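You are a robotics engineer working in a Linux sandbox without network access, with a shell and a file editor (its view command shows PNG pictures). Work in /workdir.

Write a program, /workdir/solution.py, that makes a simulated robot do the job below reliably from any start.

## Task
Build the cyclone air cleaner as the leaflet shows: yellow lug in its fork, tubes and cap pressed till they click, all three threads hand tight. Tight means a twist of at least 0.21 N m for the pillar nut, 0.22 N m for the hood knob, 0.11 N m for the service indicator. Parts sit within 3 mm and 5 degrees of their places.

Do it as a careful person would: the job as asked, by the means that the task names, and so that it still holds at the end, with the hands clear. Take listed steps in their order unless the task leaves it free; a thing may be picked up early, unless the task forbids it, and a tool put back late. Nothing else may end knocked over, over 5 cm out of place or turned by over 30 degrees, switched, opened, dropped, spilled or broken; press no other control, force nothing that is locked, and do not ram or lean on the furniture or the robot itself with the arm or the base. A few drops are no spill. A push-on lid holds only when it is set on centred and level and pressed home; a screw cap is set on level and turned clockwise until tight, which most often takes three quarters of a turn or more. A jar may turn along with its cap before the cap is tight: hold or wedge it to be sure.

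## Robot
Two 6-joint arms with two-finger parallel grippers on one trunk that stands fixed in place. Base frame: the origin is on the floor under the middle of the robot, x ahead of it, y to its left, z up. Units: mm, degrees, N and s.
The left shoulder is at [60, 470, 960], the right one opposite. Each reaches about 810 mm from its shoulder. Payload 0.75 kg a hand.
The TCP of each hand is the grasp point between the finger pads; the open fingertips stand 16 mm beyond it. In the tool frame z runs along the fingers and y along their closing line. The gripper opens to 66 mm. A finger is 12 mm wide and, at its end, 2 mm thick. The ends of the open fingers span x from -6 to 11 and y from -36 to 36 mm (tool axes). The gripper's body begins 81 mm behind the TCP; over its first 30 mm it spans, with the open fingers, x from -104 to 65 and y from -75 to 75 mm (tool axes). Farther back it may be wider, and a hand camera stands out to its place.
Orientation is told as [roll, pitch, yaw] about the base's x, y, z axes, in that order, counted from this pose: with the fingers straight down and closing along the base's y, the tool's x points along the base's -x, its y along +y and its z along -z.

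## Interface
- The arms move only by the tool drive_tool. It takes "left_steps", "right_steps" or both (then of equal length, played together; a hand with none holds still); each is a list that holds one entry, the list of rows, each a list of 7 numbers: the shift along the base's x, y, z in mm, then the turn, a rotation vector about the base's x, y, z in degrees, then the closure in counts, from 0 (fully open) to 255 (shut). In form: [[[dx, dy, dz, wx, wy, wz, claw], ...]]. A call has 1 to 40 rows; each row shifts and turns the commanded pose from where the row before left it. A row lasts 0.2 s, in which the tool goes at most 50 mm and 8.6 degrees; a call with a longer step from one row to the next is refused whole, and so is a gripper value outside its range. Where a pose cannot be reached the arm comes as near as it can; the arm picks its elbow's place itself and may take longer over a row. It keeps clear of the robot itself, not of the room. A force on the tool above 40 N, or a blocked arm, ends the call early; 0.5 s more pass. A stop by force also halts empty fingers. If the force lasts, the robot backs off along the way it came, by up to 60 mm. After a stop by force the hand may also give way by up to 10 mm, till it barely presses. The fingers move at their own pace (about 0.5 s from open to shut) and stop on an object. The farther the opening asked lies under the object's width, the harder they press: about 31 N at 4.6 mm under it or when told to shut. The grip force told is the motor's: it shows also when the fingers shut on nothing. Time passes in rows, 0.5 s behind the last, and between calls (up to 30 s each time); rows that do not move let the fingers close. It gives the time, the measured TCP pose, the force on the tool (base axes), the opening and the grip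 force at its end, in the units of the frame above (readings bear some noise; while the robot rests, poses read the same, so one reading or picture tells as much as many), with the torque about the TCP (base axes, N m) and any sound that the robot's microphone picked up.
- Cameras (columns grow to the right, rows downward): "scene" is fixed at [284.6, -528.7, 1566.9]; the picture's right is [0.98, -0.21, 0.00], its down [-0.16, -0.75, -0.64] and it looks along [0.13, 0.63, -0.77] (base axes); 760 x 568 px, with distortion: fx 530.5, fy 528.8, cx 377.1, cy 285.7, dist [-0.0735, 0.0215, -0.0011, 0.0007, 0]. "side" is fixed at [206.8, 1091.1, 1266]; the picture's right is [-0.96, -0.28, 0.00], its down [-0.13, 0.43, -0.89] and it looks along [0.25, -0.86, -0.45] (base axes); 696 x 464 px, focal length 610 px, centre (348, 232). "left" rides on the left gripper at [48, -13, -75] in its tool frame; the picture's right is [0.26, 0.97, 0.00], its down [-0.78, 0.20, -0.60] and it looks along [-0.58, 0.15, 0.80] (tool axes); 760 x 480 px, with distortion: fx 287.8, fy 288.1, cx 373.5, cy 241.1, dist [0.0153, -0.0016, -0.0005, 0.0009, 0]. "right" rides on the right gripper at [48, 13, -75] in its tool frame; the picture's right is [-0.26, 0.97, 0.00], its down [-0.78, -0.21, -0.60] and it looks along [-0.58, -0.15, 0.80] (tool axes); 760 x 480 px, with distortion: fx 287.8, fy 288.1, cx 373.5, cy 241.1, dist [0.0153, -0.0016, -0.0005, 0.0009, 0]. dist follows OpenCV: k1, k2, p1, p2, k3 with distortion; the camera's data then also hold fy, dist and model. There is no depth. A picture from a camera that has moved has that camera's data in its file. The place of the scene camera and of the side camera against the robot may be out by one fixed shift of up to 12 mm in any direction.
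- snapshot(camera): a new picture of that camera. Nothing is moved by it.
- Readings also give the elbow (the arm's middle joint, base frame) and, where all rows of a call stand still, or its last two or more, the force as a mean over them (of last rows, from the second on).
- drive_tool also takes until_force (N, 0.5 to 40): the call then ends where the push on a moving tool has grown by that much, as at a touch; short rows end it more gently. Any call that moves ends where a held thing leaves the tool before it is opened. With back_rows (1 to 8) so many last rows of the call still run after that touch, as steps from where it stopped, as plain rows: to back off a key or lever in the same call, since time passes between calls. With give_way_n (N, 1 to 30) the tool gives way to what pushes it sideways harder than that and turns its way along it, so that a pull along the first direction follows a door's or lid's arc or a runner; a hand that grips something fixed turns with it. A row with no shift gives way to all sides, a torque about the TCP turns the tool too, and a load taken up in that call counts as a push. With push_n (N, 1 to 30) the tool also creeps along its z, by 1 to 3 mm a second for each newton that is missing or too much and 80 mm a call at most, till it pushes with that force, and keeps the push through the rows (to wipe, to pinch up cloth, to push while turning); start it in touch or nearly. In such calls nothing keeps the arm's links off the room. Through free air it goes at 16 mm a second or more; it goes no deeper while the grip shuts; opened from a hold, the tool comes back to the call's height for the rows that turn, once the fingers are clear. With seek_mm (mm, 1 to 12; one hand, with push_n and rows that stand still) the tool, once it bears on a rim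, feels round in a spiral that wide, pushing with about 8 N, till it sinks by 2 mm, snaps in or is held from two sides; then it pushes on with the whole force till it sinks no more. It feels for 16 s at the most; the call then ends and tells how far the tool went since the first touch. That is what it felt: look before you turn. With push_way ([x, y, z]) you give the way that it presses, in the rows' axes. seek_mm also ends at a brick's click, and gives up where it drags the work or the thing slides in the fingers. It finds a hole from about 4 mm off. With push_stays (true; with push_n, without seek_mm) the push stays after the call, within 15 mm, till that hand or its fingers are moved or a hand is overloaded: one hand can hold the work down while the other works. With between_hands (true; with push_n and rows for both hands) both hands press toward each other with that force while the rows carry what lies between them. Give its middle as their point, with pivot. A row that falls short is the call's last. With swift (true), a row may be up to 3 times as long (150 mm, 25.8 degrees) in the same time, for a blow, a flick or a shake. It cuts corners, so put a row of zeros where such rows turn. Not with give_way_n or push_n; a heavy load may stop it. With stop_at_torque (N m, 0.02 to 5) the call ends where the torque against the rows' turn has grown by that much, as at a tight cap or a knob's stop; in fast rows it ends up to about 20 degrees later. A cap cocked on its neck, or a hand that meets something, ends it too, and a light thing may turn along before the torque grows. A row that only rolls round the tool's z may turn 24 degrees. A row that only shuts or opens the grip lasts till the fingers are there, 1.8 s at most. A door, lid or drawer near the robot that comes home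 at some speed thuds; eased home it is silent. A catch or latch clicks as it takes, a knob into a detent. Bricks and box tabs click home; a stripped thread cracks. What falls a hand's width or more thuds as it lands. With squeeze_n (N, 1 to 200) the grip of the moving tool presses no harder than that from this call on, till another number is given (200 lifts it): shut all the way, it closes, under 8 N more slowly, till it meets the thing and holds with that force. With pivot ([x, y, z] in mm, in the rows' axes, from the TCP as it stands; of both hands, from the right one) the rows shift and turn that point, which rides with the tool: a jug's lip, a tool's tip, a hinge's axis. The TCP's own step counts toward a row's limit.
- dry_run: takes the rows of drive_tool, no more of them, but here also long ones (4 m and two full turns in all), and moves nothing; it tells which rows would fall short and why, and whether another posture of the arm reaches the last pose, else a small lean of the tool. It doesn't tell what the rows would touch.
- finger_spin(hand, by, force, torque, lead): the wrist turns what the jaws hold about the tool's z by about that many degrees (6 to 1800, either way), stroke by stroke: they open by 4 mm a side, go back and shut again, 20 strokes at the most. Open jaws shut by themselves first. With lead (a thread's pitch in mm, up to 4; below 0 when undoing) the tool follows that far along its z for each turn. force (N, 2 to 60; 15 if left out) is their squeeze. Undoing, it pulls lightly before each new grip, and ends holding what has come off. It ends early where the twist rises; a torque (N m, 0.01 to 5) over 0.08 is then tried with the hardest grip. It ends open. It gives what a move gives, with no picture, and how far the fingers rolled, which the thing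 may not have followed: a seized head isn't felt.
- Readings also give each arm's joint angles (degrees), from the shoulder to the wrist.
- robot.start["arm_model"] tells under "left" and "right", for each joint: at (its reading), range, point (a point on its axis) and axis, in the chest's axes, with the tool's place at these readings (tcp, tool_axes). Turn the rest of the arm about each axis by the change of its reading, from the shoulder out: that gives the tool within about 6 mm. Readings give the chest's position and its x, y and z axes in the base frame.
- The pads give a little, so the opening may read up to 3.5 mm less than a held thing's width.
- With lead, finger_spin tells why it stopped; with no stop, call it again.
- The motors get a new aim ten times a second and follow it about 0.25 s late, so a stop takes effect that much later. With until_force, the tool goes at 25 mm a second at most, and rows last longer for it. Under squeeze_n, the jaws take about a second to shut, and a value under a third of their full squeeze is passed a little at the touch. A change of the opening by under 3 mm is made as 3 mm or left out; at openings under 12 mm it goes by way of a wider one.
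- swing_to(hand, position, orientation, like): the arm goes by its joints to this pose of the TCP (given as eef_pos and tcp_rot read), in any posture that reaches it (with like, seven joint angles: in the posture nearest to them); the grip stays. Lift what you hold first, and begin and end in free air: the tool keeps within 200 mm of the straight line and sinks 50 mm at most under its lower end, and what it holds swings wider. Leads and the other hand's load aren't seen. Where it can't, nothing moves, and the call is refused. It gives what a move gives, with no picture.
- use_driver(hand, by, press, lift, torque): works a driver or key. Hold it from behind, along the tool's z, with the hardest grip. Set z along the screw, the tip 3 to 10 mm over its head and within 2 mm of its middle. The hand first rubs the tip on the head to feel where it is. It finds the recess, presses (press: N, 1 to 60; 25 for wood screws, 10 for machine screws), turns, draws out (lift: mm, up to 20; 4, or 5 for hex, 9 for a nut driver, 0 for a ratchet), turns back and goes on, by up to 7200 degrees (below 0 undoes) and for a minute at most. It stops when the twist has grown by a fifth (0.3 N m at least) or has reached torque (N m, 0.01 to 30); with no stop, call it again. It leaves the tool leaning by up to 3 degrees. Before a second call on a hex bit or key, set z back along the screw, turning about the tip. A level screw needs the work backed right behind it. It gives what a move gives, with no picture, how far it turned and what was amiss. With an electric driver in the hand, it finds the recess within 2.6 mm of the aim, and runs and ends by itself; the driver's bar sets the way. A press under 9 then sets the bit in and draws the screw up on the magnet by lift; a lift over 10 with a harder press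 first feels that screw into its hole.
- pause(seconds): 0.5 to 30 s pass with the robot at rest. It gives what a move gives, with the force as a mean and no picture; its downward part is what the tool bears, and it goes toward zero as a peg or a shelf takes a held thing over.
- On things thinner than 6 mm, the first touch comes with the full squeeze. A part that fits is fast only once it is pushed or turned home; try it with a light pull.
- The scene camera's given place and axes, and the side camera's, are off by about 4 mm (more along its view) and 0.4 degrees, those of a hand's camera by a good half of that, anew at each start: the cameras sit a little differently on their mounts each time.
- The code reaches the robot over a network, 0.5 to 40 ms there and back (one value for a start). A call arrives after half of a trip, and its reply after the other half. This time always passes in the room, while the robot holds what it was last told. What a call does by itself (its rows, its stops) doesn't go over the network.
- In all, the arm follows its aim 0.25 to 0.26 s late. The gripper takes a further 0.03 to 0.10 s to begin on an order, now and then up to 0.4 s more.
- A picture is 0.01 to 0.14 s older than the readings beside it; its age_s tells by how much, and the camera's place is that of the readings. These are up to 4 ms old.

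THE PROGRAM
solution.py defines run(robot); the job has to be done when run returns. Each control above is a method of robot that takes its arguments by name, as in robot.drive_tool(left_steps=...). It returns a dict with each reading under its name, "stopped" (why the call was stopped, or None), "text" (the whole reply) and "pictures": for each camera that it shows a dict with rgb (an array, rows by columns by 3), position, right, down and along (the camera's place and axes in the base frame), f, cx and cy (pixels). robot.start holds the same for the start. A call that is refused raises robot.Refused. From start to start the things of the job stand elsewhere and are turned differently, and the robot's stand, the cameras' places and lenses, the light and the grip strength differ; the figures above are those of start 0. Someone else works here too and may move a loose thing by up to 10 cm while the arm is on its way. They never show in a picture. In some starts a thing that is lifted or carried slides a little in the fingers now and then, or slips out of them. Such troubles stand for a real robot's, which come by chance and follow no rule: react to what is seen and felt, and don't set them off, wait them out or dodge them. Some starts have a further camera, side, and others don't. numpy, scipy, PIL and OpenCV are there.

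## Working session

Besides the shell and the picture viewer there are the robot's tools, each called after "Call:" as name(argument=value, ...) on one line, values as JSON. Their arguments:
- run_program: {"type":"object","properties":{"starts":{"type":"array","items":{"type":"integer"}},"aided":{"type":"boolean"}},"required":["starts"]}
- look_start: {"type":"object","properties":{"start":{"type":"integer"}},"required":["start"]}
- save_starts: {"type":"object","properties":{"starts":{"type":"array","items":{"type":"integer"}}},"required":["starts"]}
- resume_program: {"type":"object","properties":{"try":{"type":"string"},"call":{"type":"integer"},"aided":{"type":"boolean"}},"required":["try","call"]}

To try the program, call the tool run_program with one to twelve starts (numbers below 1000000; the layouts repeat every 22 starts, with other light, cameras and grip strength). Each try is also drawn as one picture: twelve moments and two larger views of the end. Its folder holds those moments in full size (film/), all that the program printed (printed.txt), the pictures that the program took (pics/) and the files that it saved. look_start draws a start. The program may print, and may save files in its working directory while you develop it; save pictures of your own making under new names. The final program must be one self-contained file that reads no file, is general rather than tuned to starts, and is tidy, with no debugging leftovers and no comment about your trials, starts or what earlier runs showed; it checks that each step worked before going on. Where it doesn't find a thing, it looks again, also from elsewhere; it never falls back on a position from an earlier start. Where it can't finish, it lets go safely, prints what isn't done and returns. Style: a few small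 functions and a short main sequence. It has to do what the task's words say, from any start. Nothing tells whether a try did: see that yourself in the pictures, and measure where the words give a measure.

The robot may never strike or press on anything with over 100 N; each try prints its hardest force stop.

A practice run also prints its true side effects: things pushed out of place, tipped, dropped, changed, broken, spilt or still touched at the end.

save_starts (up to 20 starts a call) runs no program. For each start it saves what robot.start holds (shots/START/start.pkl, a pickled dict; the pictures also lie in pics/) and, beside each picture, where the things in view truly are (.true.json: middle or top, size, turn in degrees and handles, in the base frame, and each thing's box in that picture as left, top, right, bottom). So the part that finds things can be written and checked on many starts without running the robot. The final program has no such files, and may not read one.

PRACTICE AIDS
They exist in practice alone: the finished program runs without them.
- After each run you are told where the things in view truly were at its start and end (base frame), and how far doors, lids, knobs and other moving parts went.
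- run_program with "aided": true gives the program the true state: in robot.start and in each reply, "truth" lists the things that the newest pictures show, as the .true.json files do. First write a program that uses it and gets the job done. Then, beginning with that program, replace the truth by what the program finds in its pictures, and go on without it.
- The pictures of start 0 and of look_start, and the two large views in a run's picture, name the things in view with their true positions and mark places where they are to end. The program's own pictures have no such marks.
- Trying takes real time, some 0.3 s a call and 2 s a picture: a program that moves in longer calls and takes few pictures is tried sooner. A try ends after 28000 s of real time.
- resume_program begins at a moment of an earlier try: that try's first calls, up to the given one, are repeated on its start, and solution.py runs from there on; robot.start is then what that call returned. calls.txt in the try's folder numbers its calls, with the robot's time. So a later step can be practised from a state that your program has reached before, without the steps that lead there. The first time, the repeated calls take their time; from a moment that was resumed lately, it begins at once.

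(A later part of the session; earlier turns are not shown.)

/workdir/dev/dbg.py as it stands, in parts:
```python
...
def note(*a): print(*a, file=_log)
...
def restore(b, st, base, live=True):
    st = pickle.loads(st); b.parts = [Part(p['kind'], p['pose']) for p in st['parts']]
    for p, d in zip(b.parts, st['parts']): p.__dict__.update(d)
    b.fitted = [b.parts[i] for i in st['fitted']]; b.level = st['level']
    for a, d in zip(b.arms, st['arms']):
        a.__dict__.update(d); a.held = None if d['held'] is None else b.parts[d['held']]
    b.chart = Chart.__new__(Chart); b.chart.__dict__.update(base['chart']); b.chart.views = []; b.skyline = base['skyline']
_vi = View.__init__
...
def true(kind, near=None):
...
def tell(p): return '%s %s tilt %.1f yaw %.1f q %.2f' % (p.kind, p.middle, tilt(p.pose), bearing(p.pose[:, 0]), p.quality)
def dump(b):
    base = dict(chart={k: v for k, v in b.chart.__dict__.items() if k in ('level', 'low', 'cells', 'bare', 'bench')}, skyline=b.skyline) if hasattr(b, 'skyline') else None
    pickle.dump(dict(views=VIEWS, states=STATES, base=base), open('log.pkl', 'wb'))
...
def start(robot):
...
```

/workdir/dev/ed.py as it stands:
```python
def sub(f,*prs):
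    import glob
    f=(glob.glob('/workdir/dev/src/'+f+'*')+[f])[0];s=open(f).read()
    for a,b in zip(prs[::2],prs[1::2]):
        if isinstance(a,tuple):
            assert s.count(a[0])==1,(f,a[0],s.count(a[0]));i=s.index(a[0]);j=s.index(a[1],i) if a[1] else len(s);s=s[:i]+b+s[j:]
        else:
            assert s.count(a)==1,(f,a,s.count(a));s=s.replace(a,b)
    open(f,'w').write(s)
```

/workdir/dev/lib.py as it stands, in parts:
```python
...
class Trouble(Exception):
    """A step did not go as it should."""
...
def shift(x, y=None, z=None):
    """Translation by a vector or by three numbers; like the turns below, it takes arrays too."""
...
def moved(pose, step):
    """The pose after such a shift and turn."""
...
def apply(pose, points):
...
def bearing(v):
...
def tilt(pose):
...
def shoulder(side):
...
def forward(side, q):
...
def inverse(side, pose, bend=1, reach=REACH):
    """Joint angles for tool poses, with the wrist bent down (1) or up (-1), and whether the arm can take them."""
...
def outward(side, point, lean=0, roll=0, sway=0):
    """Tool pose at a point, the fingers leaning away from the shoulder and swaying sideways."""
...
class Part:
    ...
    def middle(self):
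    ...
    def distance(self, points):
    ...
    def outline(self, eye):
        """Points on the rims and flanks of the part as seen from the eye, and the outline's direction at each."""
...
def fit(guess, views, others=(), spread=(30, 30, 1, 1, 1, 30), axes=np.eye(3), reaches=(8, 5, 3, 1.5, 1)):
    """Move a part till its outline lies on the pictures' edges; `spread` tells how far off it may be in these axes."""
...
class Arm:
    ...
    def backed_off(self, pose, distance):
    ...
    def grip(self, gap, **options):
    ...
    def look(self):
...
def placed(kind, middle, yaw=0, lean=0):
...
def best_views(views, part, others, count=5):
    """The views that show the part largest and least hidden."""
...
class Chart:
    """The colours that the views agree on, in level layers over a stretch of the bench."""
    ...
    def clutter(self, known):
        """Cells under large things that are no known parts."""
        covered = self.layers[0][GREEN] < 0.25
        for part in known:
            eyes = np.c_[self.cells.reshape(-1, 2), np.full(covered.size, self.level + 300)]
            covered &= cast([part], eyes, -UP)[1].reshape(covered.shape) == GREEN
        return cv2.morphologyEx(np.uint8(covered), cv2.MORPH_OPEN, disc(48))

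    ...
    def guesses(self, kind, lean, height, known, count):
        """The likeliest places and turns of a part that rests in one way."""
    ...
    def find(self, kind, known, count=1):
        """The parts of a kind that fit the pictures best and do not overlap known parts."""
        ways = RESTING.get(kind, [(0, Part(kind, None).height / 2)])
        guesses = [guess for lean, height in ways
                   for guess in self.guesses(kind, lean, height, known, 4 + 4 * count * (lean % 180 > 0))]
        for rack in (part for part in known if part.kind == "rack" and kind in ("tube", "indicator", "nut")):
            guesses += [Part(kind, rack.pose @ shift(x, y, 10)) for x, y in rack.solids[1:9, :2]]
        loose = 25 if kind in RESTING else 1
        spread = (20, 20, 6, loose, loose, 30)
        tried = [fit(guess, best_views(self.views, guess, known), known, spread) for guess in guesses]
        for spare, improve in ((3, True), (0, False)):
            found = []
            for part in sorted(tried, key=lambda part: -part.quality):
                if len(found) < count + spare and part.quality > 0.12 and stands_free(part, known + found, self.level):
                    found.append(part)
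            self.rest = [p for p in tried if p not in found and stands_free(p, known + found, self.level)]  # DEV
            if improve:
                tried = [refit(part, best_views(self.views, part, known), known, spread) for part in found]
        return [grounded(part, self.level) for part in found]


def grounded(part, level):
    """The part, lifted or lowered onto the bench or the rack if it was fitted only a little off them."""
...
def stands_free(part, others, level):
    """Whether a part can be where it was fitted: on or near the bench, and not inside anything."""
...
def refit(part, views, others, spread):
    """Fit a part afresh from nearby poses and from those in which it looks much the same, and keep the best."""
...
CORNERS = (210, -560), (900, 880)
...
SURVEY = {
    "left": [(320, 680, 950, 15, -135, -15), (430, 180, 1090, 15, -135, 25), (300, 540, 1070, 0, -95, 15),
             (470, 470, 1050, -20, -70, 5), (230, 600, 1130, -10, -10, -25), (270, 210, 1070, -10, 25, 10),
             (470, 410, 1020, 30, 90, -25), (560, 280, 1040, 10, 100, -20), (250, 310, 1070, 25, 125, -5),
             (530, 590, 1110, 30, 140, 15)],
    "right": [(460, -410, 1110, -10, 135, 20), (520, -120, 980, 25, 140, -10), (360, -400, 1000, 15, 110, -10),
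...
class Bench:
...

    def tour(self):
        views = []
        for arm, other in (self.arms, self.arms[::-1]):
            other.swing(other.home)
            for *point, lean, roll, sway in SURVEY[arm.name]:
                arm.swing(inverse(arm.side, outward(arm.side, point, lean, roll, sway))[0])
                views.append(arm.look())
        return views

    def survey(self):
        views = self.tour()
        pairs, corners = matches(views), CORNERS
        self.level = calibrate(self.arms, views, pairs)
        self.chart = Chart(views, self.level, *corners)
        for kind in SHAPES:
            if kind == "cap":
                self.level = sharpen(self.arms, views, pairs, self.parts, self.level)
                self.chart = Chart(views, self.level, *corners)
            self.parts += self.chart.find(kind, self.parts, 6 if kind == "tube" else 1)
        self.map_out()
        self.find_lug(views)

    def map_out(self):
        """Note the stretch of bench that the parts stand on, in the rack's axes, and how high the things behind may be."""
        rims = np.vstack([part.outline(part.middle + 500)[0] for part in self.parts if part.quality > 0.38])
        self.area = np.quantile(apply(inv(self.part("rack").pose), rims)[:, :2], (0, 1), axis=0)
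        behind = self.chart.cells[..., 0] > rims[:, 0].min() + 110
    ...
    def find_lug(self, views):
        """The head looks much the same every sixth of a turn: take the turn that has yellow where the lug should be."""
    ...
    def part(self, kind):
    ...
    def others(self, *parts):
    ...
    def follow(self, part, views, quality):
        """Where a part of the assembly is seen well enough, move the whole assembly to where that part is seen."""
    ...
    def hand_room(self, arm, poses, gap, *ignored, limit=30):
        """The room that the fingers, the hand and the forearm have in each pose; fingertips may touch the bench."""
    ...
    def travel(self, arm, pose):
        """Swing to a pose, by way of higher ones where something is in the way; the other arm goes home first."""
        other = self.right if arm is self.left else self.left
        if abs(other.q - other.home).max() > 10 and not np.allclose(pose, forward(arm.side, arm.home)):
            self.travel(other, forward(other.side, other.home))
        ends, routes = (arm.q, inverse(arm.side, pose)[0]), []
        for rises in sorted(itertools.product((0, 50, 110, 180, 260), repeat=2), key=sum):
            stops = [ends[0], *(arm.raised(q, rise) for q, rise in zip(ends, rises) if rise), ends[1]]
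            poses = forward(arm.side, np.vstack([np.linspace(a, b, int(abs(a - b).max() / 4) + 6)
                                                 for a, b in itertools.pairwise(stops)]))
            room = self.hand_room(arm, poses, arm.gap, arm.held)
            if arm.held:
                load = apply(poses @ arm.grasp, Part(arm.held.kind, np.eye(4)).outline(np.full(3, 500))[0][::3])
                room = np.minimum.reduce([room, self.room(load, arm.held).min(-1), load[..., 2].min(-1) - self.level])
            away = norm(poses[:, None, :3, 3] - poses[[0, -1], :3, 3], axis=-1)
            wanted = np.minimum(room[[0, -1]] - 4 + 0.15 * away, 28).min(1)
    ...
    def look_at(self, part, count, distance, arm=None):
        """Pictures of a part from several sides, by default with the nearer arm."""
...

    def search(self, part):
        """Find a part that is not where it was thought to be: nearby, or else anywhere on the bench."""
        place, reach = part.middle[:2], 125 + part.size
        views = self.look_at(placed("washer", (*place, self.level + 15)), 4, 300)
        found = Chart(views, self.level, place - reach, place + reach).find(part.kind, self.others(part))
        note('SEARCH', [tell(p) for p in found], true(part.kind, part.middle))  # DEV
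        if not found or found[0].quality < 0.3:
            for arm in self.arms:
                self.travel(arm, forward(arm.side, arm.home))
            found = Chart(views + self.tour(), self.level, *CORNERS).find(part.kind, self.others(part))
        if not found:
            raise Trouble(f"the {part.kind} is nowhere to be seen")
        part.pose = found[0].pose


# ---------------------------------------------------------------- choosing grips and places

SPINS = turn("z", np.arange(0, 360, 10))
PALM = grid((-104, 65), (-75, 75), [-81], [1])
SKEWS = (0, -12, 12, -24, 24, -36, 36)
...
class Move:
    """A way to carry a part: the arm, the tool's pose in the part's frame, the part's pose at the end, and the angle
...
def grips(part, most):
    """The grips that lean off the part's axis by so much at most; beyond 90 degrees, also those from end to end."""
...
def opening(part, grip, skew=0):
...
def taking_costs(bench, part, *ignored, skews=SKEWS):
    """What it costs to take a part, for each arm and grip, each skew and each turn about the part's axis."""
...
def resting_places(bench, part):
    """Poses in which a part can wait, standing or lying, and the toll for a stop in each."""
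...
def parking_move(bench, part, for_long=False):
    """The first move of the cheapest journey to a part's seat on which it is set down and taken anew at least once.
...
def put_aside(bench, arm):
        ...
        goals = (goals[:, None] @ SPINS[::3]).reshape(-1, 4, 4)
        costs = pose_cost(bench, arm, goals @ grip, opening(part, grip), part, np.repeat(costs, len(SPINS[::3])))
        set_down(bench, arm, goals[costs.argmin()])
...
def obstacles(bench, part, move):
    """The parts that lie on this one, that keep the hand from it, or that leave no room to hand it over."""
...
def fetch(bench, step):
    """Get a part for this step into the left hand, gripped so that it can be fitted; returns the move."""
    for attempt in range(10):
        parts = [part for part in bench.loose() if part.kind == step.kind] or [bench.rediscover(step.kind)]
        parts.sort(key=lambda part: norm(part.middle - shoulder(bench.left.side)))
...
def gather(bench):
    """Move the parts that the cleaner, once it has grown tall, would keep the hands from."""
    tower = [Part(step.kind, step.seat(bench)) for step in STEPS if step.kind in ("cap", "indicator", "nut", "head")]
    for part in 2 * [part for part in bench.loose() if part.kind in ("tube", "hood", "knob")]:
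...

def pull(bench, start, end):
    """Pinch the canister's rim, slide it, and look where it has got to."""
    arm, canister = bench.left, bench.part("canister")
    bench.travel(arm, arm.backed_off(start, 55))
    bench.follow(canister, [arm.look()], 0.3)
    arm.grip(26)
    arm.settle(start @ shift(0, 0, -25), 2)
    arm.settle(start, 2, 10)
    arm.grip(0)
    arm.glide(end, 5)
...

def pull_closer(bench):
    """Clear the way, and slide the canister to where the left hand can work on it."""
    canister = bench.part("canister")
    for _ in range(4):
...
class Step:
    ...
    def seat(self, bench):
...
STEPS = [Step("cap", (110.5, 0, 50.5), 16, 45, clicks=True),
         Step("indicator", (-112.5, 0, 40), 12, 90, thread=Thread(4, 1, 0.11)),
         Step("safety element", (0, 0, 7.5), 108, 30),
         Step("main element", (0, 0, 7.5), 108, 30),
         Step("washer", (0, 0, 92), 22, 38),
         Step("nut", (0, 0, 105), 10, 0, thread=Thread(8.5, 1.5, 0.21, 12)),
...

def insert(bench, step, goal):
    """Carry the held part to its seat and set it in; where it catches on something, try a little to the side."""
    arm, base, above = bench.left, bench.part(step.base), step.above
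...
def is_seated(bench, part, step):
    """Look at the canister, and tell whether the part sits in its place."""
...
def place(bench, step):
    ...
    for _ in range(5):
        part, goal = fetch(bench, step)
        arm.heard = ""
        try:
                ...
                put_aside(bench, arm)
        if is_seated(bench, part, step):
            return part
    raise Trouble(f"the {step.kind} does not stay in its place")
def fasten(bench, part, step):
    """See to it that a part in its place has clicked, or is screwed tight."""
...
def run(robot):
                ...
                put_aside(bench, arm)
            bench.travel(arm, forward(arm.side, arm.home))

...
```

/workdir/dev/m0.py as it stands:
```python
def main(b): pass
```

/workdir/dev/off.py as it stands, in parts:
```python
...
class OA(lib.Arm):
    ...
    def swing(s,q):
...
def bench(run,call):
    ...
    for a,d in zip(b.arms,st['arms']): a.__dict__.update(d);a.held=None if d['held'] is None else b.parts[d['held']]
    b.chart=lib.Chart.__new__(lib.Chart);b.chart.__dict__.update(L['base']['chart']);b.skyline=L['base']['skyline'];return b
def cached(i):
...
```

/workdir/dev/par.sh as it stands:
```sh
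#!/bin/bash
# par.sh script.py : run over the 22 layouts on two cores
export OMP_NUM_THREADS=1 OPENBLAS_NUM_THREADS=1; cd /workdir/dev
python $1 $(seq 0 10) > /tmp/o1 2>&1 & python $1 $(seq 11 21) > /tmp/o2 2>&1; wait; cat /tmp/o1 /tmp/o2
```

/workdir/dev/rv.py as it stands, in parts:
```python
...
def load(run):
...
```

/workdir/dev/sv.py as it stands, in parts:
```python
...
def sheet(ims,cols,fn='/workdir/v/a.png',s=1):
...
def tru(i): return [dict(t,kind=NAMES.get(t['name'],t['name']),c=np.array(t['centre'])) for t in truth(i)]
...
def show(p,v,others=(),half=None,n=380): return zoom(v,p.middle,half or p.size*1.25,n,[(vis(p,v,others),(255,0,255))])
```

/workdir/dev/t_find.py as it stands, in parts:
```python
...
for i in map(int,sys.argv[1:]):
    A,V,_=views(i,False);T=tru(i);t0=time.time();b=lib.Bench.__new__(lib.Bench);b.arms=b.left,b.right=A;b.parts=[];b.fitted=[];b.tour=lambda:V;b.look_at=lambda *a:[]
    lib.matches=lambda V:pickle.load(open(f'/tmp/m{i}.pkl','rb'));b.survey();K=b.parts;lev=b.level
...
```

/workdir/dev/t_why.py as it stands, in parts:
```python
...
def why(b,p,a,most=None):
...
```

View /workdir/v/a.png

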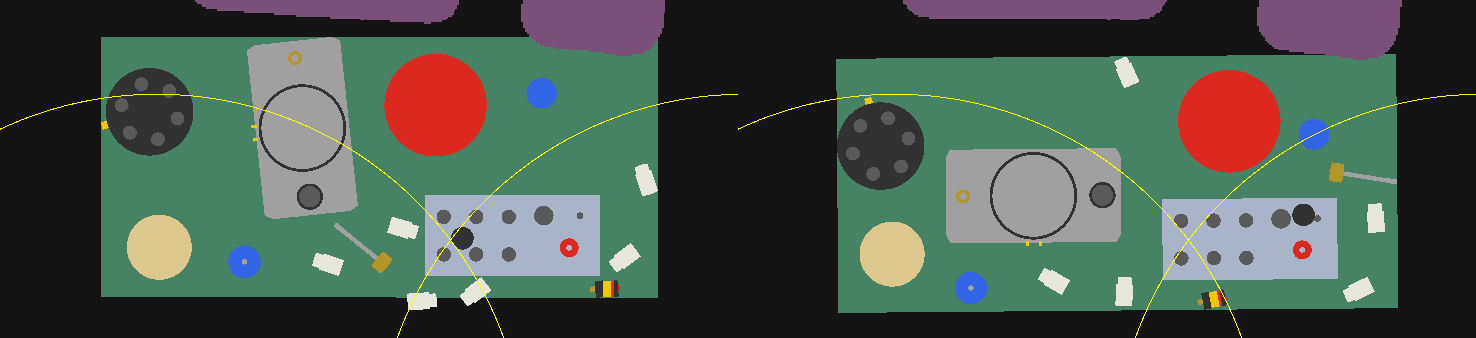

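```bash
cd /workdir/dev; export OMP_NUM_THREADS=1 OPENBLAS_NUM_THREADS=1; cat > /tmp/e.py <<'E'
import sys; sys.path.insert(0,'/workdir/dev')
from ed import sub
sub('70', '-36, 36)', '-36, 36, -48, 48)', '    turns = np.stack([pose_cost', '    if last.min() > 9:\n        last[:len(grips(part, step.lean))] = 5\n    turns = np.stack([pose_cost')
sub('60', '(0, 1), axis=0)\n', '(0, 1), axis=0) + [(0, 0), (0, 70)]\n')
E
python /tmp/e.py && python mk.py m0.py && (python t_plan.py 10 5 > /tmp/o1 2>&1 & python t_plan.py 21 6; wait; cat /tmp/o1); python - <<'E'
import sys;sys.path.insert(0,'/workdir/dev')
from off import *
Q={}
for i in range(22):
    for p in cached(i).parts: Q.setdefault(p.kind,[]).append((round(p.quality,2),i))
for k,v in Q.items(): print(k,[(float(a),b) for a,b in sorted(v)[:7]],'median',np.median([a for a,b in v]))
E
cat t3.py sv.py
```

```text
21 22s (safL3) (tubL7_) PULL70/0 G (tubL25s-48) | (capR7) (indR7_r) (wasR10) (nutR9r) (tubR7_r)x2 (hooR11) (hooL6) (knoR5)
6 29s (nutL22_) PULL50/0 G | (capR6) (indR7_r) (nutL7) tub7 tub10 (tubL7_) (tubL11_e) (tubR7_) (hooR4r) (knoR4)
10 34s (nutL13_) (tubL6_) PULL149/0 G | (capR7) (indR21_e) (indL7_) (wasR12) (nutL7) (tubL7_) (tubL14_) (tubR10_) (tubR12_) ?hoox10 !!hood (knoL4)
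5 25s (maiL3) (safL3) PULL190/0 G | (capR6) (indR8_r) (wasR7) (nutR17_) (nutL12_) (nutL7) (tubL11_e) (tubL16_es12) (hooR5) (knoR3)
rack [(0.57, 6), (0.59, 14), (0.6, 1), (0.6, 5), (0.6, 7), (0.63, 9), (0.63, 16)] median 0.675
canister [(0.47, 21), (0.52, 5), (0.52, 8), (0.52, 19), (0.53, 9), (0.53, 14), (0.54, 1)] median 0.555
head [(0.51, 5), (0.51, 7), (0.53, 3), (0.53, 14), (0.53, 20), (0.55, 8), (0.55, 19)] median 0.575
main element [(0.46, 9), (0.46, 18), (0.49, 5), (0.5, 1), (0.51, 4), (0.51, 8), (0.51, 10)] median 0.525
hood [(0.67, 3), (0.67, 10), (0.69, 0), (0.69, 9), (0.69, 12), (0.69, 17), (0.7, 2)] median 0.71
safety element [(0.43, 20), (0.44, 18), (0.46, 7), (0.46, 17), (0.46, 19), (0.47, 9), (0.47, 10)] median 0.49
cap [(0.37, 17), (0.5, 2), (0.52, 6), (0.56, 15), (0.59, 8), (0.59, 9), (0.6, 14)] median 0.63
nut [(0.2, 11), (0.35, 4), (0.35, 12), (0.36, 20), (0.37, 6), (0.39, 13), (0.4, 3)] median 0.42
indicator [(0.42, 1), (0.48, 8), (0.48, 20), (0.49, 9), (0.5, 3), (0.5, 5), (0.51, 6)] median 0.56
washer [(0.49, 14), (0.58, 3), (0.59, 6), (0.6, 20), (0.61, 5), (0.61, 9), (0.61, 11)] median 0.67
knob [(0.46, 20), (0.47, 13), (0.5, 3), (0.52, 11), (0.53, 4), (0.54, 2), (0.54, 7)] median 0.575
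tube [(0.27, 7), (0.32, 5), (0.34, 9), (0.34, 10), (0.35, 1), (0.35, 9), (0.36, 9)] median 0.49
from sv import *
ims=[]
for a in sys.argv[1:]:
    i,k=a.split(':');i=int(i);k=[n for n in lib.SHAPES if n.startswith(k)][0]
    A,V,lev=views(i);T=tru(i);K=[Part(*p) for p in pickle.load(open(f'/tmp/parts{i}.pkl','rb'))]
    s=np.median([p.middle-[t for t in T if t['kind']==p.kind][0]['c'] for p in K if p.kind in('hood','cap','washer','safety element')],0)
    F=[p for p in K if p.kind==k];TT=[t for t in T if t['kind']==k]
    p=max(F,key=lambda p:min(norm(p.middle-s-t['c']) for t in TT));t=max(TT,key=lambda t:min(norm(p.middle-s-t['c']) for p in F))
    O=[o for o in K if o is not p];ims.append(lab(show(p,lib.best_views(V,p,O)[0],O,p.size*1.6,250),a+' %.2f z%.0f t%.0f'%(p.quality,p.middle[2]-lev,tilt(p.pose))))
    g=lib.placed(k,t['c']+s);ims+=[zoom(v,g.middle,g.size*1.6,250) for v in lib.best_views(V,g,O)[:2]]
sheet(ims,6)
import glob,pickle,cv2,numpy as np,sys
np.set_printoptions(precision=2,suppress=True,linewidth=200)
sys.path.insert(0,'/workdir')
from tr import truth
def raw(i):
    f=[f for n in('008','009','010') for f in glob.glob(f'/workdir/runs/{n}_start{i}/log.pkl')][0]
    L=pickle.load(open(f,'rb'))
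    for r in L: r['pic']['rgb']=cv2.imdecode(r['pic']['rgb'],1)
    return L
def sheet(ims,cols,fn='/workdir/v/a.png',s=1):
    ims=[cv2.resize(np.ascontiguousarray(i),None,fx=s,fy=s,interpolation=cv2.INTER_AREA) for i in ims];ims+=[np.zeros_like(ims[0])]*(-len(ims)%cols)
    a=np.vstack([np.hstack(ims[i:i+cols]) for i in range(0,len(ims),cols)])
    cv2.imwrite(fn,a[...,::-1] if a.ndim==3 else a)
def lab(im,t,s=.5): return cv2.putText(np.ascontiguousarray(im),str(t),(3,int(28*s)),0,s,(255,255,0),1+int(s))
import lib
class FA(lib.Arm):
    def __init__(s,n): s.name=n;s.side=1 if n=='right' else -1;s.error=np.zeros(12);s.gain=np.ones(3)
def views(i,cal=True):
    A={n:FA(n) for n in('left','right')};V=[];lev=None
    if cal:
        c,lev=pickle.load(open(f'/tmp/cal{i}.pkl','rb'))
        for a,e in zip(A.values(),c): a.error=e
    for r in raw(i):
        a=A[r['name']];a.read=r['read'];a.gap=r['gap'];V.append(lib.View(a,r['pic']))
    return list(A.values()),V,lev
def zoom(v,c,half,n=380,draw=None):
    c=np.array(c,float);z=lib.unit(c-v.eye);x=lib.unit(np.cross(z,[0,0,1]));y=np.cross(z,x);d=np.linalg.norm(c-v.eye)
    u=(np.arange(n)-n/2)*2*half/n;P=c+u[None,:,None]*x+u[:,None,None]*y
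    im=cv2.remap(v.rgb,v.project(P).astype(np.float32),None,cv2.INTER_CUBIC)
    for pts,col in (draw or []):
        r=pts-v.eye;r=r*(d/(r@z))[:,None]
        for a,b in zip(r@x,r@y): cv2.circle(im,(int((a*n/2/half+n/2)*16),int((b*n/2/half+n/2)*16)),16,col,-1,cv2.LINE_AA,4)
    return im
def vis(part,v,others=()):
    p,t=part.outline(v.eye);d=np.linalg.norm(p-v.eye,axis=1)
    return p[lib.cast([part,*others],v.eye,lib.unit(p-v.eye))[0]>d-1.5]
def old():
    import c0
    A={n:FA(n) for n in('left','right')};V=[]
    for n,a in A.items(): a.error=np.array(c0.CAL0[n])
    for r in pickle.load(open('/workdir/runs/005_start0/log.pkl','rb')):
        a=A[r['cam']];a.read=r['q'];a.gap=r['state'][r['cam']+'_finger_gap'];V.append(lib.View(a,r['pictures'][r['cam']]))
    return list(A.values()),V
NAMES={'cleaner canister':'canister','cyclone head':'head','hood knob':'knob','pillar nut':'nut','rain hood':'hood','sealing washer':'washer','service indicator':'indicator','swirl tube':'tube','transit cap':'cap'}
def tru(i): return [dict(t,kind=NAMES.get(t['name'],t['name']),c=np.array(t['centre'])) for t in truth(i)]

from lib import Part,shift,turn,fit,norm,tilt,bearing,unit,apply,inv
def mk(kind,c,yaw=0,tl=0):
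    p=Part(kind,np.eye(4));p.pose=shift(c)@turn('z',yaw)@turn('y',tl)@shift(0,{'head':5,'canister':3}.get(kind,0),-p.height/2);return p
def show(p,v,others=(),half=None,n=380): return zoom(v,p.middle,half or p.size*1.25,n,[(vis(p,v,others),(255,0,255))])
```

```bash
cd /workdir/dev; export OMP_NUM_THREADS=1 OPENBLAS_NUM_THREADS=1; python t_why.py 10:hood | cut -c1-140; python t3.py 7:tube 21:tube 11:nut; python - <<'E'
import sys;sys.path.insert(0,'/workdir/dev')
from off import *
for i,k in((7,'tube'),(21,'tube'),(11,'nut')):
    b=cached(i)
    for t in tru(i):
        if t['kind']==k and min(norm(p.middle-t['c']) for p in b.parts if p.kind==k)>20: print(i,t['c'],t['yaw'],t['tilt'],apply(inv(b.part('rack').pose),t['c']))
print(pickle.load(open('/workdir/shots/1/start.pkl','rb'))['arm_model']['left'].keys());print([j['range'] for j in pickle.load(open('/workdir/shots/1/start.pkl','rb'))['arm_model']['left']['joints']])
E
```

```text
10:hood [632.49  23.8  759.38] 0.0
left lean 45  2 strain 2.0 tilt 44 [ 50.   167.43  -6.69  12.97] [ 35.  66.  45.  23.  26. 149.]
left lean 45  2 strain 1.6 tilt 45 [ 50.   167.43  15.55  45.64] [ 40.  67.  43. -18.  27.  24.]
left lean 52  2 strain 2.4 tilt 51 [ 50.   167.85  -7.85  -4.15] [ 35.  64.  53.  46.  16. 126.]
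left lean 52  3 strain 2.1 tilt 52 [ 50.   167.85  10.26  32.26] [ 40.  64.  52. -37.  15.  43.]
left lean 60  2 strain 2.9 tilt 59 [ 46.54 169.36  -8.89 -23.18] [31. 67. 54. 84. 24. 82.]
left lean 60  2 strain 3.1 tilt 60 [ 50.   169.36   6.9   16.83] [ 44.  66.  54. -84.  21.  96.]
7 [ 522. -257.  752.] -40.0 90 [[ 100.13 -114.3     9.48]]
21 [320. 188. 752.] -137.0 90 [[-95.84 287.16  12.44]]
11 [ 447. -185.  750.] 38.0 97 [[ 79.67 -36.29   8.6 ]]
dict_keys(['at', 'range', 'point', 'axis', 'slides', 'tcp', 'tool_axes'])Traceback (most recent call last):
  File "<stdin>", line 7, in <module>
KeyError: 'joints'
```

View /workdir/v/a.png

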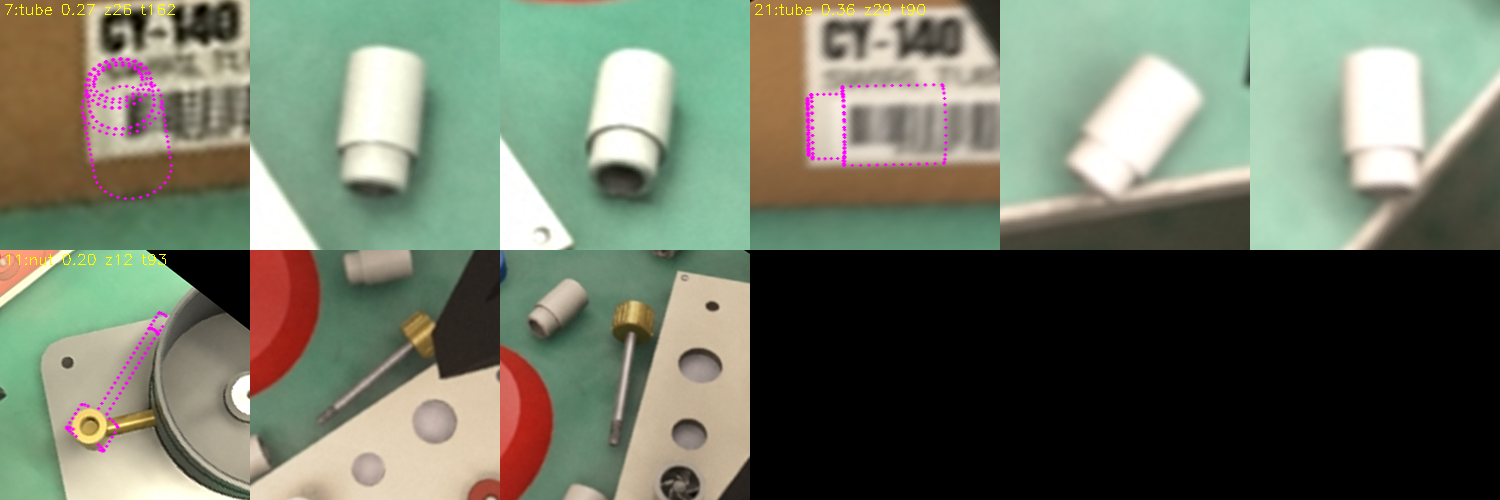

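```bash
cd /workdir/dev; export OMP_NUM_THREADS=1 OPENBLAS_NUM_THREADS=1; cat > /tmp/t.py <<'E'
import sys;sys.path.insert(0,'/workdir/dev')
from t_plan import *
from top import top
from t_why import why
print(pickle.load(open('/workdir/shots/1/start.pkl','rb'))['arm_model']['left']['range'])
b=cached(10);b.search=lambda p:print('search',p.kind);lib.pull_closer(b);p=b.part('hood');print(lib.taking_costs(b,p).min(),lib.parking_move(b,p).cost,len(lib.resting_places(b,p)[0]));why(b,p,b.left)
T=[Part(s.kind,s.seat(b)) for s in lib.STEPS if s.kind in('nut','head')];b.parts+=T;print(lib.taking_costs(b,p).min());print([o.kind for o in lib.obstacles(b,p,lib.Move())])
E
python /tmp/t.py
```

```text
[[-175.0, 175.0], [-104.0, 70.0], [0.0, 0.0], [2.0, 178.0], [-175.0, 175.0], [-105.0, 126.0], [-175.0, 175.0]]
1.6522275217857256 8.908533835923032 13
left lean 45  2 strain 2.0 tilt 44 [ 50.   167.43  -9.03  12.97] [  40.   66.   46.  -19.   25. -155.]
left lean 45  2 strain 1.6 tilt 45 [ 50.   167.43  23.64  45.64] [38. 66. 44.  2. 24. -3.]
left lean 52  2 strain 2.3 tilt 51 [ 50.   167.85  -7.85  -4.15] [  43.   66.   49.  -53.   24. -114.]
left lean 52  3 strain 2.1 tilt 52 [ 50.   167.85  13.99  32.26] [ 35.  65.  51.  42.  17. -50.]
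left lean 60  2 strain 2.9 tilt 59 [ 48.91 169.36  -7.11 -23.18] [31. 67. 54. 84. 24. 82.]
left lean 60  2 strain 2.9 tilt 60 [ 49.6  169.36   8.1   16.83] [ 31.  67.  52.  81.  24. -95.]
3.3766803195289183
['knob', 'tube', 'tube', 'tube']
```

```bash
cd /workdir/dev; export OMP_NUM_THREADS=1 OPENBLAS_NUM_THREADS=1; cat > /tmp/e.py <<'E'
import sys; sys.path.insert(0,'/workdir/dev')
from ed import sub
sub('77', 'if step.kind in ("cap", "indicator", "nut", "head")]', 'if step.base == "canister"]',
('def pull(bench, start, end)', '    arm.grip(26)'), '''def pull(bench, start, end):
    """Pinch the canister's rim, slide it, and look where it has got to."""
    arm, canister = bench.left, bench.part("canister")
    bench.travel(arm, arm.backed_off(start, 55))
    planned = canister.middle
    if not bench.follow(canister, [arm.look()], 0.3):
        return bench.search(canister)
    start = shift(canister.middle - planned) @ start
''')
sub('55', "        for part in known:\n            near = norm(middles", "        maps *= np.minimum(*(norm(self.cells - shoulder(side)[:2], axis=-1) for side in (-1, 1))) < 790\n        for part in known:\n            near = norm(middles",
'4 + 4 * count * (lean % 180 > 0))', '4 + (10 + 4 * count) * (lean % 180 > 0))')
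sub('60', ('    def search(self, part):', None), '''    def search(self, part):
        """Find a part that is not where it was thought to be: nearby, or else anywhere on the bench."""
        group = [self.part("canister"), *self.fitted] if part.kind == "canister" else [part]
        place, reach = part.middle[:2], 125 + part.size
        views = self.look_at(placed("washer", (*place, self.level + 15)), 4, 300)
        found = Chart(views, self.level, place - reach, place + reach).find(part.kind, self.others(*group))
        note('SEARCH', [tell(p) for p in found], true(part.kind, part.middle))  # DEV
        if not found or found[0].quality < 0.3:
            views += self.tour()
            found = Chart(views, self.level, *CORNERS).find(part.kind, self.others(*group))
            note('SEARCH ALL', [tell(p) for p in found])  # DEV
        if not found:
            raise Trouble(f"the {part.kind} is nowhere to be seen")
        change, part.quality = found[0].pose @ inv(part.pose), found[0].quality
        for member in group:
            member.pose = change @ member.pose
        if part.kind == "head":
            self.find_lug(views)
''', '''            other.swing(other.home)
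''', '''            self.go_home(other)
''', '''    def tour(self):
        views = []
''', '''    def go_home(self, arm):
        if self.parts:
            self.travel(arm, forward(arm.side, arm.home))
        else:
            arm.swing(arm.home)

    def tour(self):
        """Pictures of the whole bench from both hands; poses too near to a known part are left out."""
        views = []
''', ('            for *point, lean', '        return views\n\n    def survey'), '''            for *point, lean, roll, sway in SURVEY[arm.name]:
                pose = outward(arm.side, point, lean, roll, sway)
                if not self.parts:
                    arm.swing(inverse(arm.side, pose)[0])
                elif self.hand_room(arm, pose, arm.gap) > 25:
                    self.travel(arm, pose)
                else:
                    continue
                views.append(arm.look())
''', '            self.travel(other, forward(other.side, other.home))\n', '            self.go_home(other)\n',
('            self.parts += self.chart.find(kind', '        self.map_out()'), '''            count = 6 if kind == "tube" else 1
            unseen = [placed(kind, (480, 0, self.level - 200)) for _ in range(count)]
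            self.parts += (self.chart.find(kind, self.parts, count) + unseen)[:count]
''', '        self.find_lug(views)\n\n    def map_out', '''        self.find_lug(views)
        for part in self.parts:
            if part.quality < 0.3:
                self.search(part)

    def map_out''')
sub('77', ' or [bench.rediscover(step.kind)]', '')
sub('80', '''        part, goal = fetch(bench, step)
''', '''        move = fetch(bench, step)
''', 'insert(bench, step, goal)\n            if', 'insert(bench, step, move.goal)\n            if', '''        if is_seated(bench, part, step):
            return part''', '''        if is_seated(bench, move.part, step):
            return move.part''', '        pull_closer(bench)\n', '        pull_closer(bench)\n        gather(bench)\n', 'bench.travel(arm, forward(arm.side, arm.home))', 'bench.go_home(arm)')
sub('75', 'opening(part, grip), part, np.repeat(costs, len(SPINS[::3])))', 'opening(part, grip), part) + np.repeat(costs, len(SPINS[::3]))')
sub('dbg.py', "b.skyline = base['skyline']", "b.skyline = base['skyline']; b.area = base['area']", 'skyline=b.skyline)', 'skyline=b.skyline, area=b.area)')
sub('off.py', "b.skyline=L['base']['skyline'];", "b.skyline=L['base']['skyline'];b.area=L['base']['area'];")
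sub('t_find.py', 'b.tour=lambda:V;', "b.tour=lambda:V;b.search=lambda p:print('search',p.kind);")
E
python /tmp/e.py; cat > job.py <<'E'
def main(b):
    if not b.fitted:
        pull_closer(b); gather(b)
    for step in STEPS[len(b.fitted):UNTIL]:
        note('=== STEP', step.kind, b.left.robot.n, 'cpu %d' % time.process_time())
        part = place(b, step)
        b.fitted.append(part)
        fasten(b, part, step)
    for arm in b.arms: b.go_home(arm)
    note('DONE'); print('DONE')
UNTIL = None
E
python mk.py job.py; grep -n "def put_aside" src/*; (python t_find.py 7 11 > /tmp/o1 2>&1 & python t_find.py 21; python t_plan.py 10; wait; cat /tmp/o1)
```

```text
src/77_fetch.py:3:def put_aside(bench, arm):
21 71s lev 739.6 rms 1.4  rac 72 can 47 hea 55 mai 50 hoo 71 saf 48 cap 67 nut 43 ind 54 was 72 kno 66 tub 34 ERR3 17 lug 1.5
10 29s (nutL13_) (tubL6_) PULL149/0 G (hooL8) | (capR7) (indR11_e) (wasR11) (nutL7) (tubL7_) (tubL14_) (tubR10) (tubR11_) (knoL4)
7 76s lev 742.5 rms 2.9  rac 60 can 54 hea 50 mai 52 hoo 71 saf 45 cap 71 nut 49 ind 51 ERR3 was 67 kno 54 tub 30 ERR8 17 lug 2.4
Traceback (most recent call last):
  File "/workdir/dev/t_find.py", line 6, in <module>
    lib.matches=lambda V:pickle.load(open(f'/tmp/m{i}.pkl','rb'));b.survey();K=b.parts;lev=b.level
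                                                                  ~~~~~~~~^^
  File "/workdir/dev/lib.py", line 929, in survey
    self.search(part)
    ~~~~~~~~~~~^^^^^^
  File "/workdir/dev/lib.py", line 1055, in search
    found = Chart(views, self.level, place - reach, place + reach).find(part.kind, self.others(*group))
            ~~~~~^^^^^^^^^^^^^^^^^^^^^^^^^^^^^^^^^^^^^^^^^^^^^^^^^
  File "/workdir/dev/lib.py", line 740, in __init__
    self.layers.append(np.moveaxis(total / count, -1, 0).copy())
                       ~~~~~~~~~~~^^^^^^^^^^^^^^^^^^^^^^
numpy.exceptions.AxisError: source: axis -1 is out of bounds for array of dimension 0Traceback (most recent call last):
  File "/tmp/e.py", line 71, in <module>
    sub('75', 'opening(part, grip), part, np.repeat(costs, len(SPINS[::3])))', 'opening(part, grip), part) + np.repeat(costs, len(SPINS[::3]))')
    ~~~^^^^^^^^^^^^^^^^^^^^^^^^^^^^^^^^^^^^^^^^^^^^^^^^^^^^^^^^^^^^^^^^^^^^^^^^^^^^^^^^^^^^^^^^^^^^^^^^^^^^^^^^^^^^^^^^^^^^^^^^^^^^^^^^^^^^^^^^^
  File "/workdir/dev/ed.py", line 8, in sub
    assert s.count(a)==1,(f,a,s.count(a));s=s.replace(a,b)
           ^^^^^^^^^^^^^
AssertionError: ('/workdir/dev/src/75_handle.py', 'opening(part, grip), part, np.repeat(costs, len(SPINS[::3])))', 0)
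```

```bash
cd /workdir/dev; export OMP_NUM_THREADS=1 OPENBLAS_NUM_THREADS=1; (echo "import sys; sys.path.insert(0,'/workdir/dev')"; echo "from ed import sub"; tail -n 4 /tmp/e.py | sed "s/^sub('75'/sub('77'/") > /tmp/e2.py; python /tmp/e2.py; python mk.py job.py; cat > /tmp/t.py <<'E'
import sys;sys.path.insert(0,'/workdir/dev')
from off import *
A,V,lev=views(11);K=[Part(*p) for p in pickle.load(open('/tmp/parts11.pkl','rb'))][:7]
ch=lib.Chart(V,lev,*lib.CORNERS)
for g in ch.guesses('nut',97,8,K,18):
    f=fit(g,lib.best_views(V,g,K),K,(20,20,6,25,25,30));print(g.middle[:2],round(bearing(g.pose[:,2])),'%.2f'%g.like,'->',f.middle.round(),'%.2f'%f.quality,lib.stands_free(f,K,lev))
im=np.dstack([ch.layers[1][lib.BRASS],ch.layers[0][lib.GREEN]*.5,ch.clutter(K)])*255;sheet([im[::-1,::-1].astype(np.uint8)],1,s=2)
E
python /tmp/t.py
```

```text
[ 444. -182.] 105 0.56 -> [ 449. -183.  750.] 0.35 True
[ 408. -215.] 165 0.52 -> [ 416. -208.  734.] 0.17 False
[ 417. -203.] 150 0.50 -> [ 419. -214.  737.] 0.24 False
[ 429. -185.] 120 0.49 -> [ 439. -186.  749.] 0.25 False
[ 432. -266.] -120 0.48 -> [ 430. -259.  749.] 0.14 False
[ 498. -239.] -15 0.47 -> [ 496. -241.  748.] 0.12 False
[630. 199.] -75 0.47 -> [629. 199. 751.] 0.19 True
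[576. 220.] -150 0.46 -> [578. 216. 745.] 0.21 False
[ 408. -254.] -150 0.46 -> [ 403. -245.  749.] 0.15 False
[ 498. -215.] 15 0.45 -> [ 496. -214.  750.] 0.13 False
[570. 238.] 180 0.45 -> [569. 236. 751.] 0.24 True
[579. 268.] 135 0.44 -> [582. 267. 747.] 0.13 False
[570. 253.] 165 0.43 -> [571. 248. 747.] 0.15 False
[ 372. -299.] 60 0.43 -> [ 373. -301.  748.] 0.11 False
[588. 208.] -120 0.42 -> [589. 205. 752.] 0.17 False
[645. 208.] -45 0.41 -> [641. 208. 742.] 0.19 False
[609. 196.] -105 0.41 -> [605. 197. 755.] 0.17 True
[ 486. -257.] -45 0.41 -> [ 487. -256.  759.] 0.09 True
```

View /workdir/v/a.png

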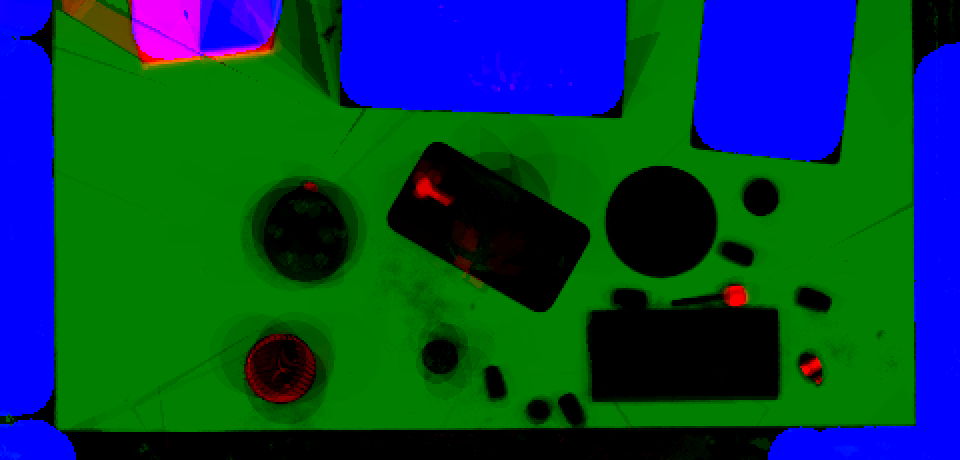

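```bash
cd /workdir/dev; export OMP_NUM_THREADS=1 OPENBLAS_NUM_THREADS=1; cat > /tmp/t.py <<'E'
import sys;sys.path.insert(0,'/workdir/dev')
from off import *
A,V,lev=views(11);K=[Part(*p) for p in pickle.load(open('/tmp/parts11.pkl','rb'))][:7]
g=lib.placed('nut',(444,-182,lev+8),105,97);S=(20,20,6,25,25,30);W=lib.best_views(V,g,K);f=fit(g,W,K,S);ims=[]
for y in (0,-9,9):
    h=fit(Part('nut',lib.moved(f.pose,[0,0,0,0,0,y])),W,K,S,reaches=(6,3,2,1));P=h.outline(h.middle+500)[0]
    print(y,h.middle,tilt(h.pose),bearing(h.pose[:,2]),h.quality,lib.stands_free(h,K,lev),P[:,2].min()-lev,(K[0].distance(P)<-2.5).mean());ims.append(show(h,W[0],K,70,330))
print(lev,f.middle,tilt(f.pose),bearing(f.pose[:,2]));sheet(ims,3)
E
python /tmp/t.py; python t_find.py 11
```

```text
0 [ 450.21 -183.02  750.27] 98.32511254000853 96.02137105517642 0.40984025449993644 True -2.713638687905018 0.0
-9 [ 450.63 -183.12  749.68] 99.08580997661444 95.52493222963709 0.3969228847584936 True -3.9951716190118987 0.0
9 [ 441.45 -184.98  749.31] 100.13957991153521 107.47777096593077 0.26265335776859616 False -5.33127558830779 0.040697674418604654
741.3951107554611 [ 449.02 -183.04  749.88] 98.75177953074069 97.49886470152144
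search nut
11 67s lev 741.4 rms 1.5  rac 66 can 53 hea 60 mai 54 hoo 71 saf 49 cap 64 nut 20 ERR417 ind 61 was 60 kno 52 tub 40 17 lug 3.2
```

```bash
cd /workdir/dev; export OMP_NUM_THREADS=1 OPENBLAS_NUM_THREADS=1; cat > /tmp/e.py <<'E'
import sys; sys.path.insert(0,'/workdir/dev')
from ed import sub
sub('55', ('        for spare, improve', 'def grounded'), '''        likely, found = [], []
        for part in sorted(tried, key=lambda part: -part.quality):
            if all(norm(part.middle - other.middle) > 13 for other in likely) and stands_free(part, known, self.level):
                likely.append(part)
        likely = [refit(part, best_views(self.views, part, known), known, spread) for part in likely[:2 * count + 3]]
        for part in sorted(likely, key=lambda part: -part.quality):
            if part.quality > 0.12 and stands_free(part, known + found, self.level):
                found.append(grounded(part, self.level))
        return found[:count]


''', '            guess.like = maps[k, *cell]  # DEV\n', '')
E
python /tmp/e.py; python mk.py job.py; (./par.sh t_find.py > /tmp/find.txt 2>&1 &)
```

```text
(no output)
```

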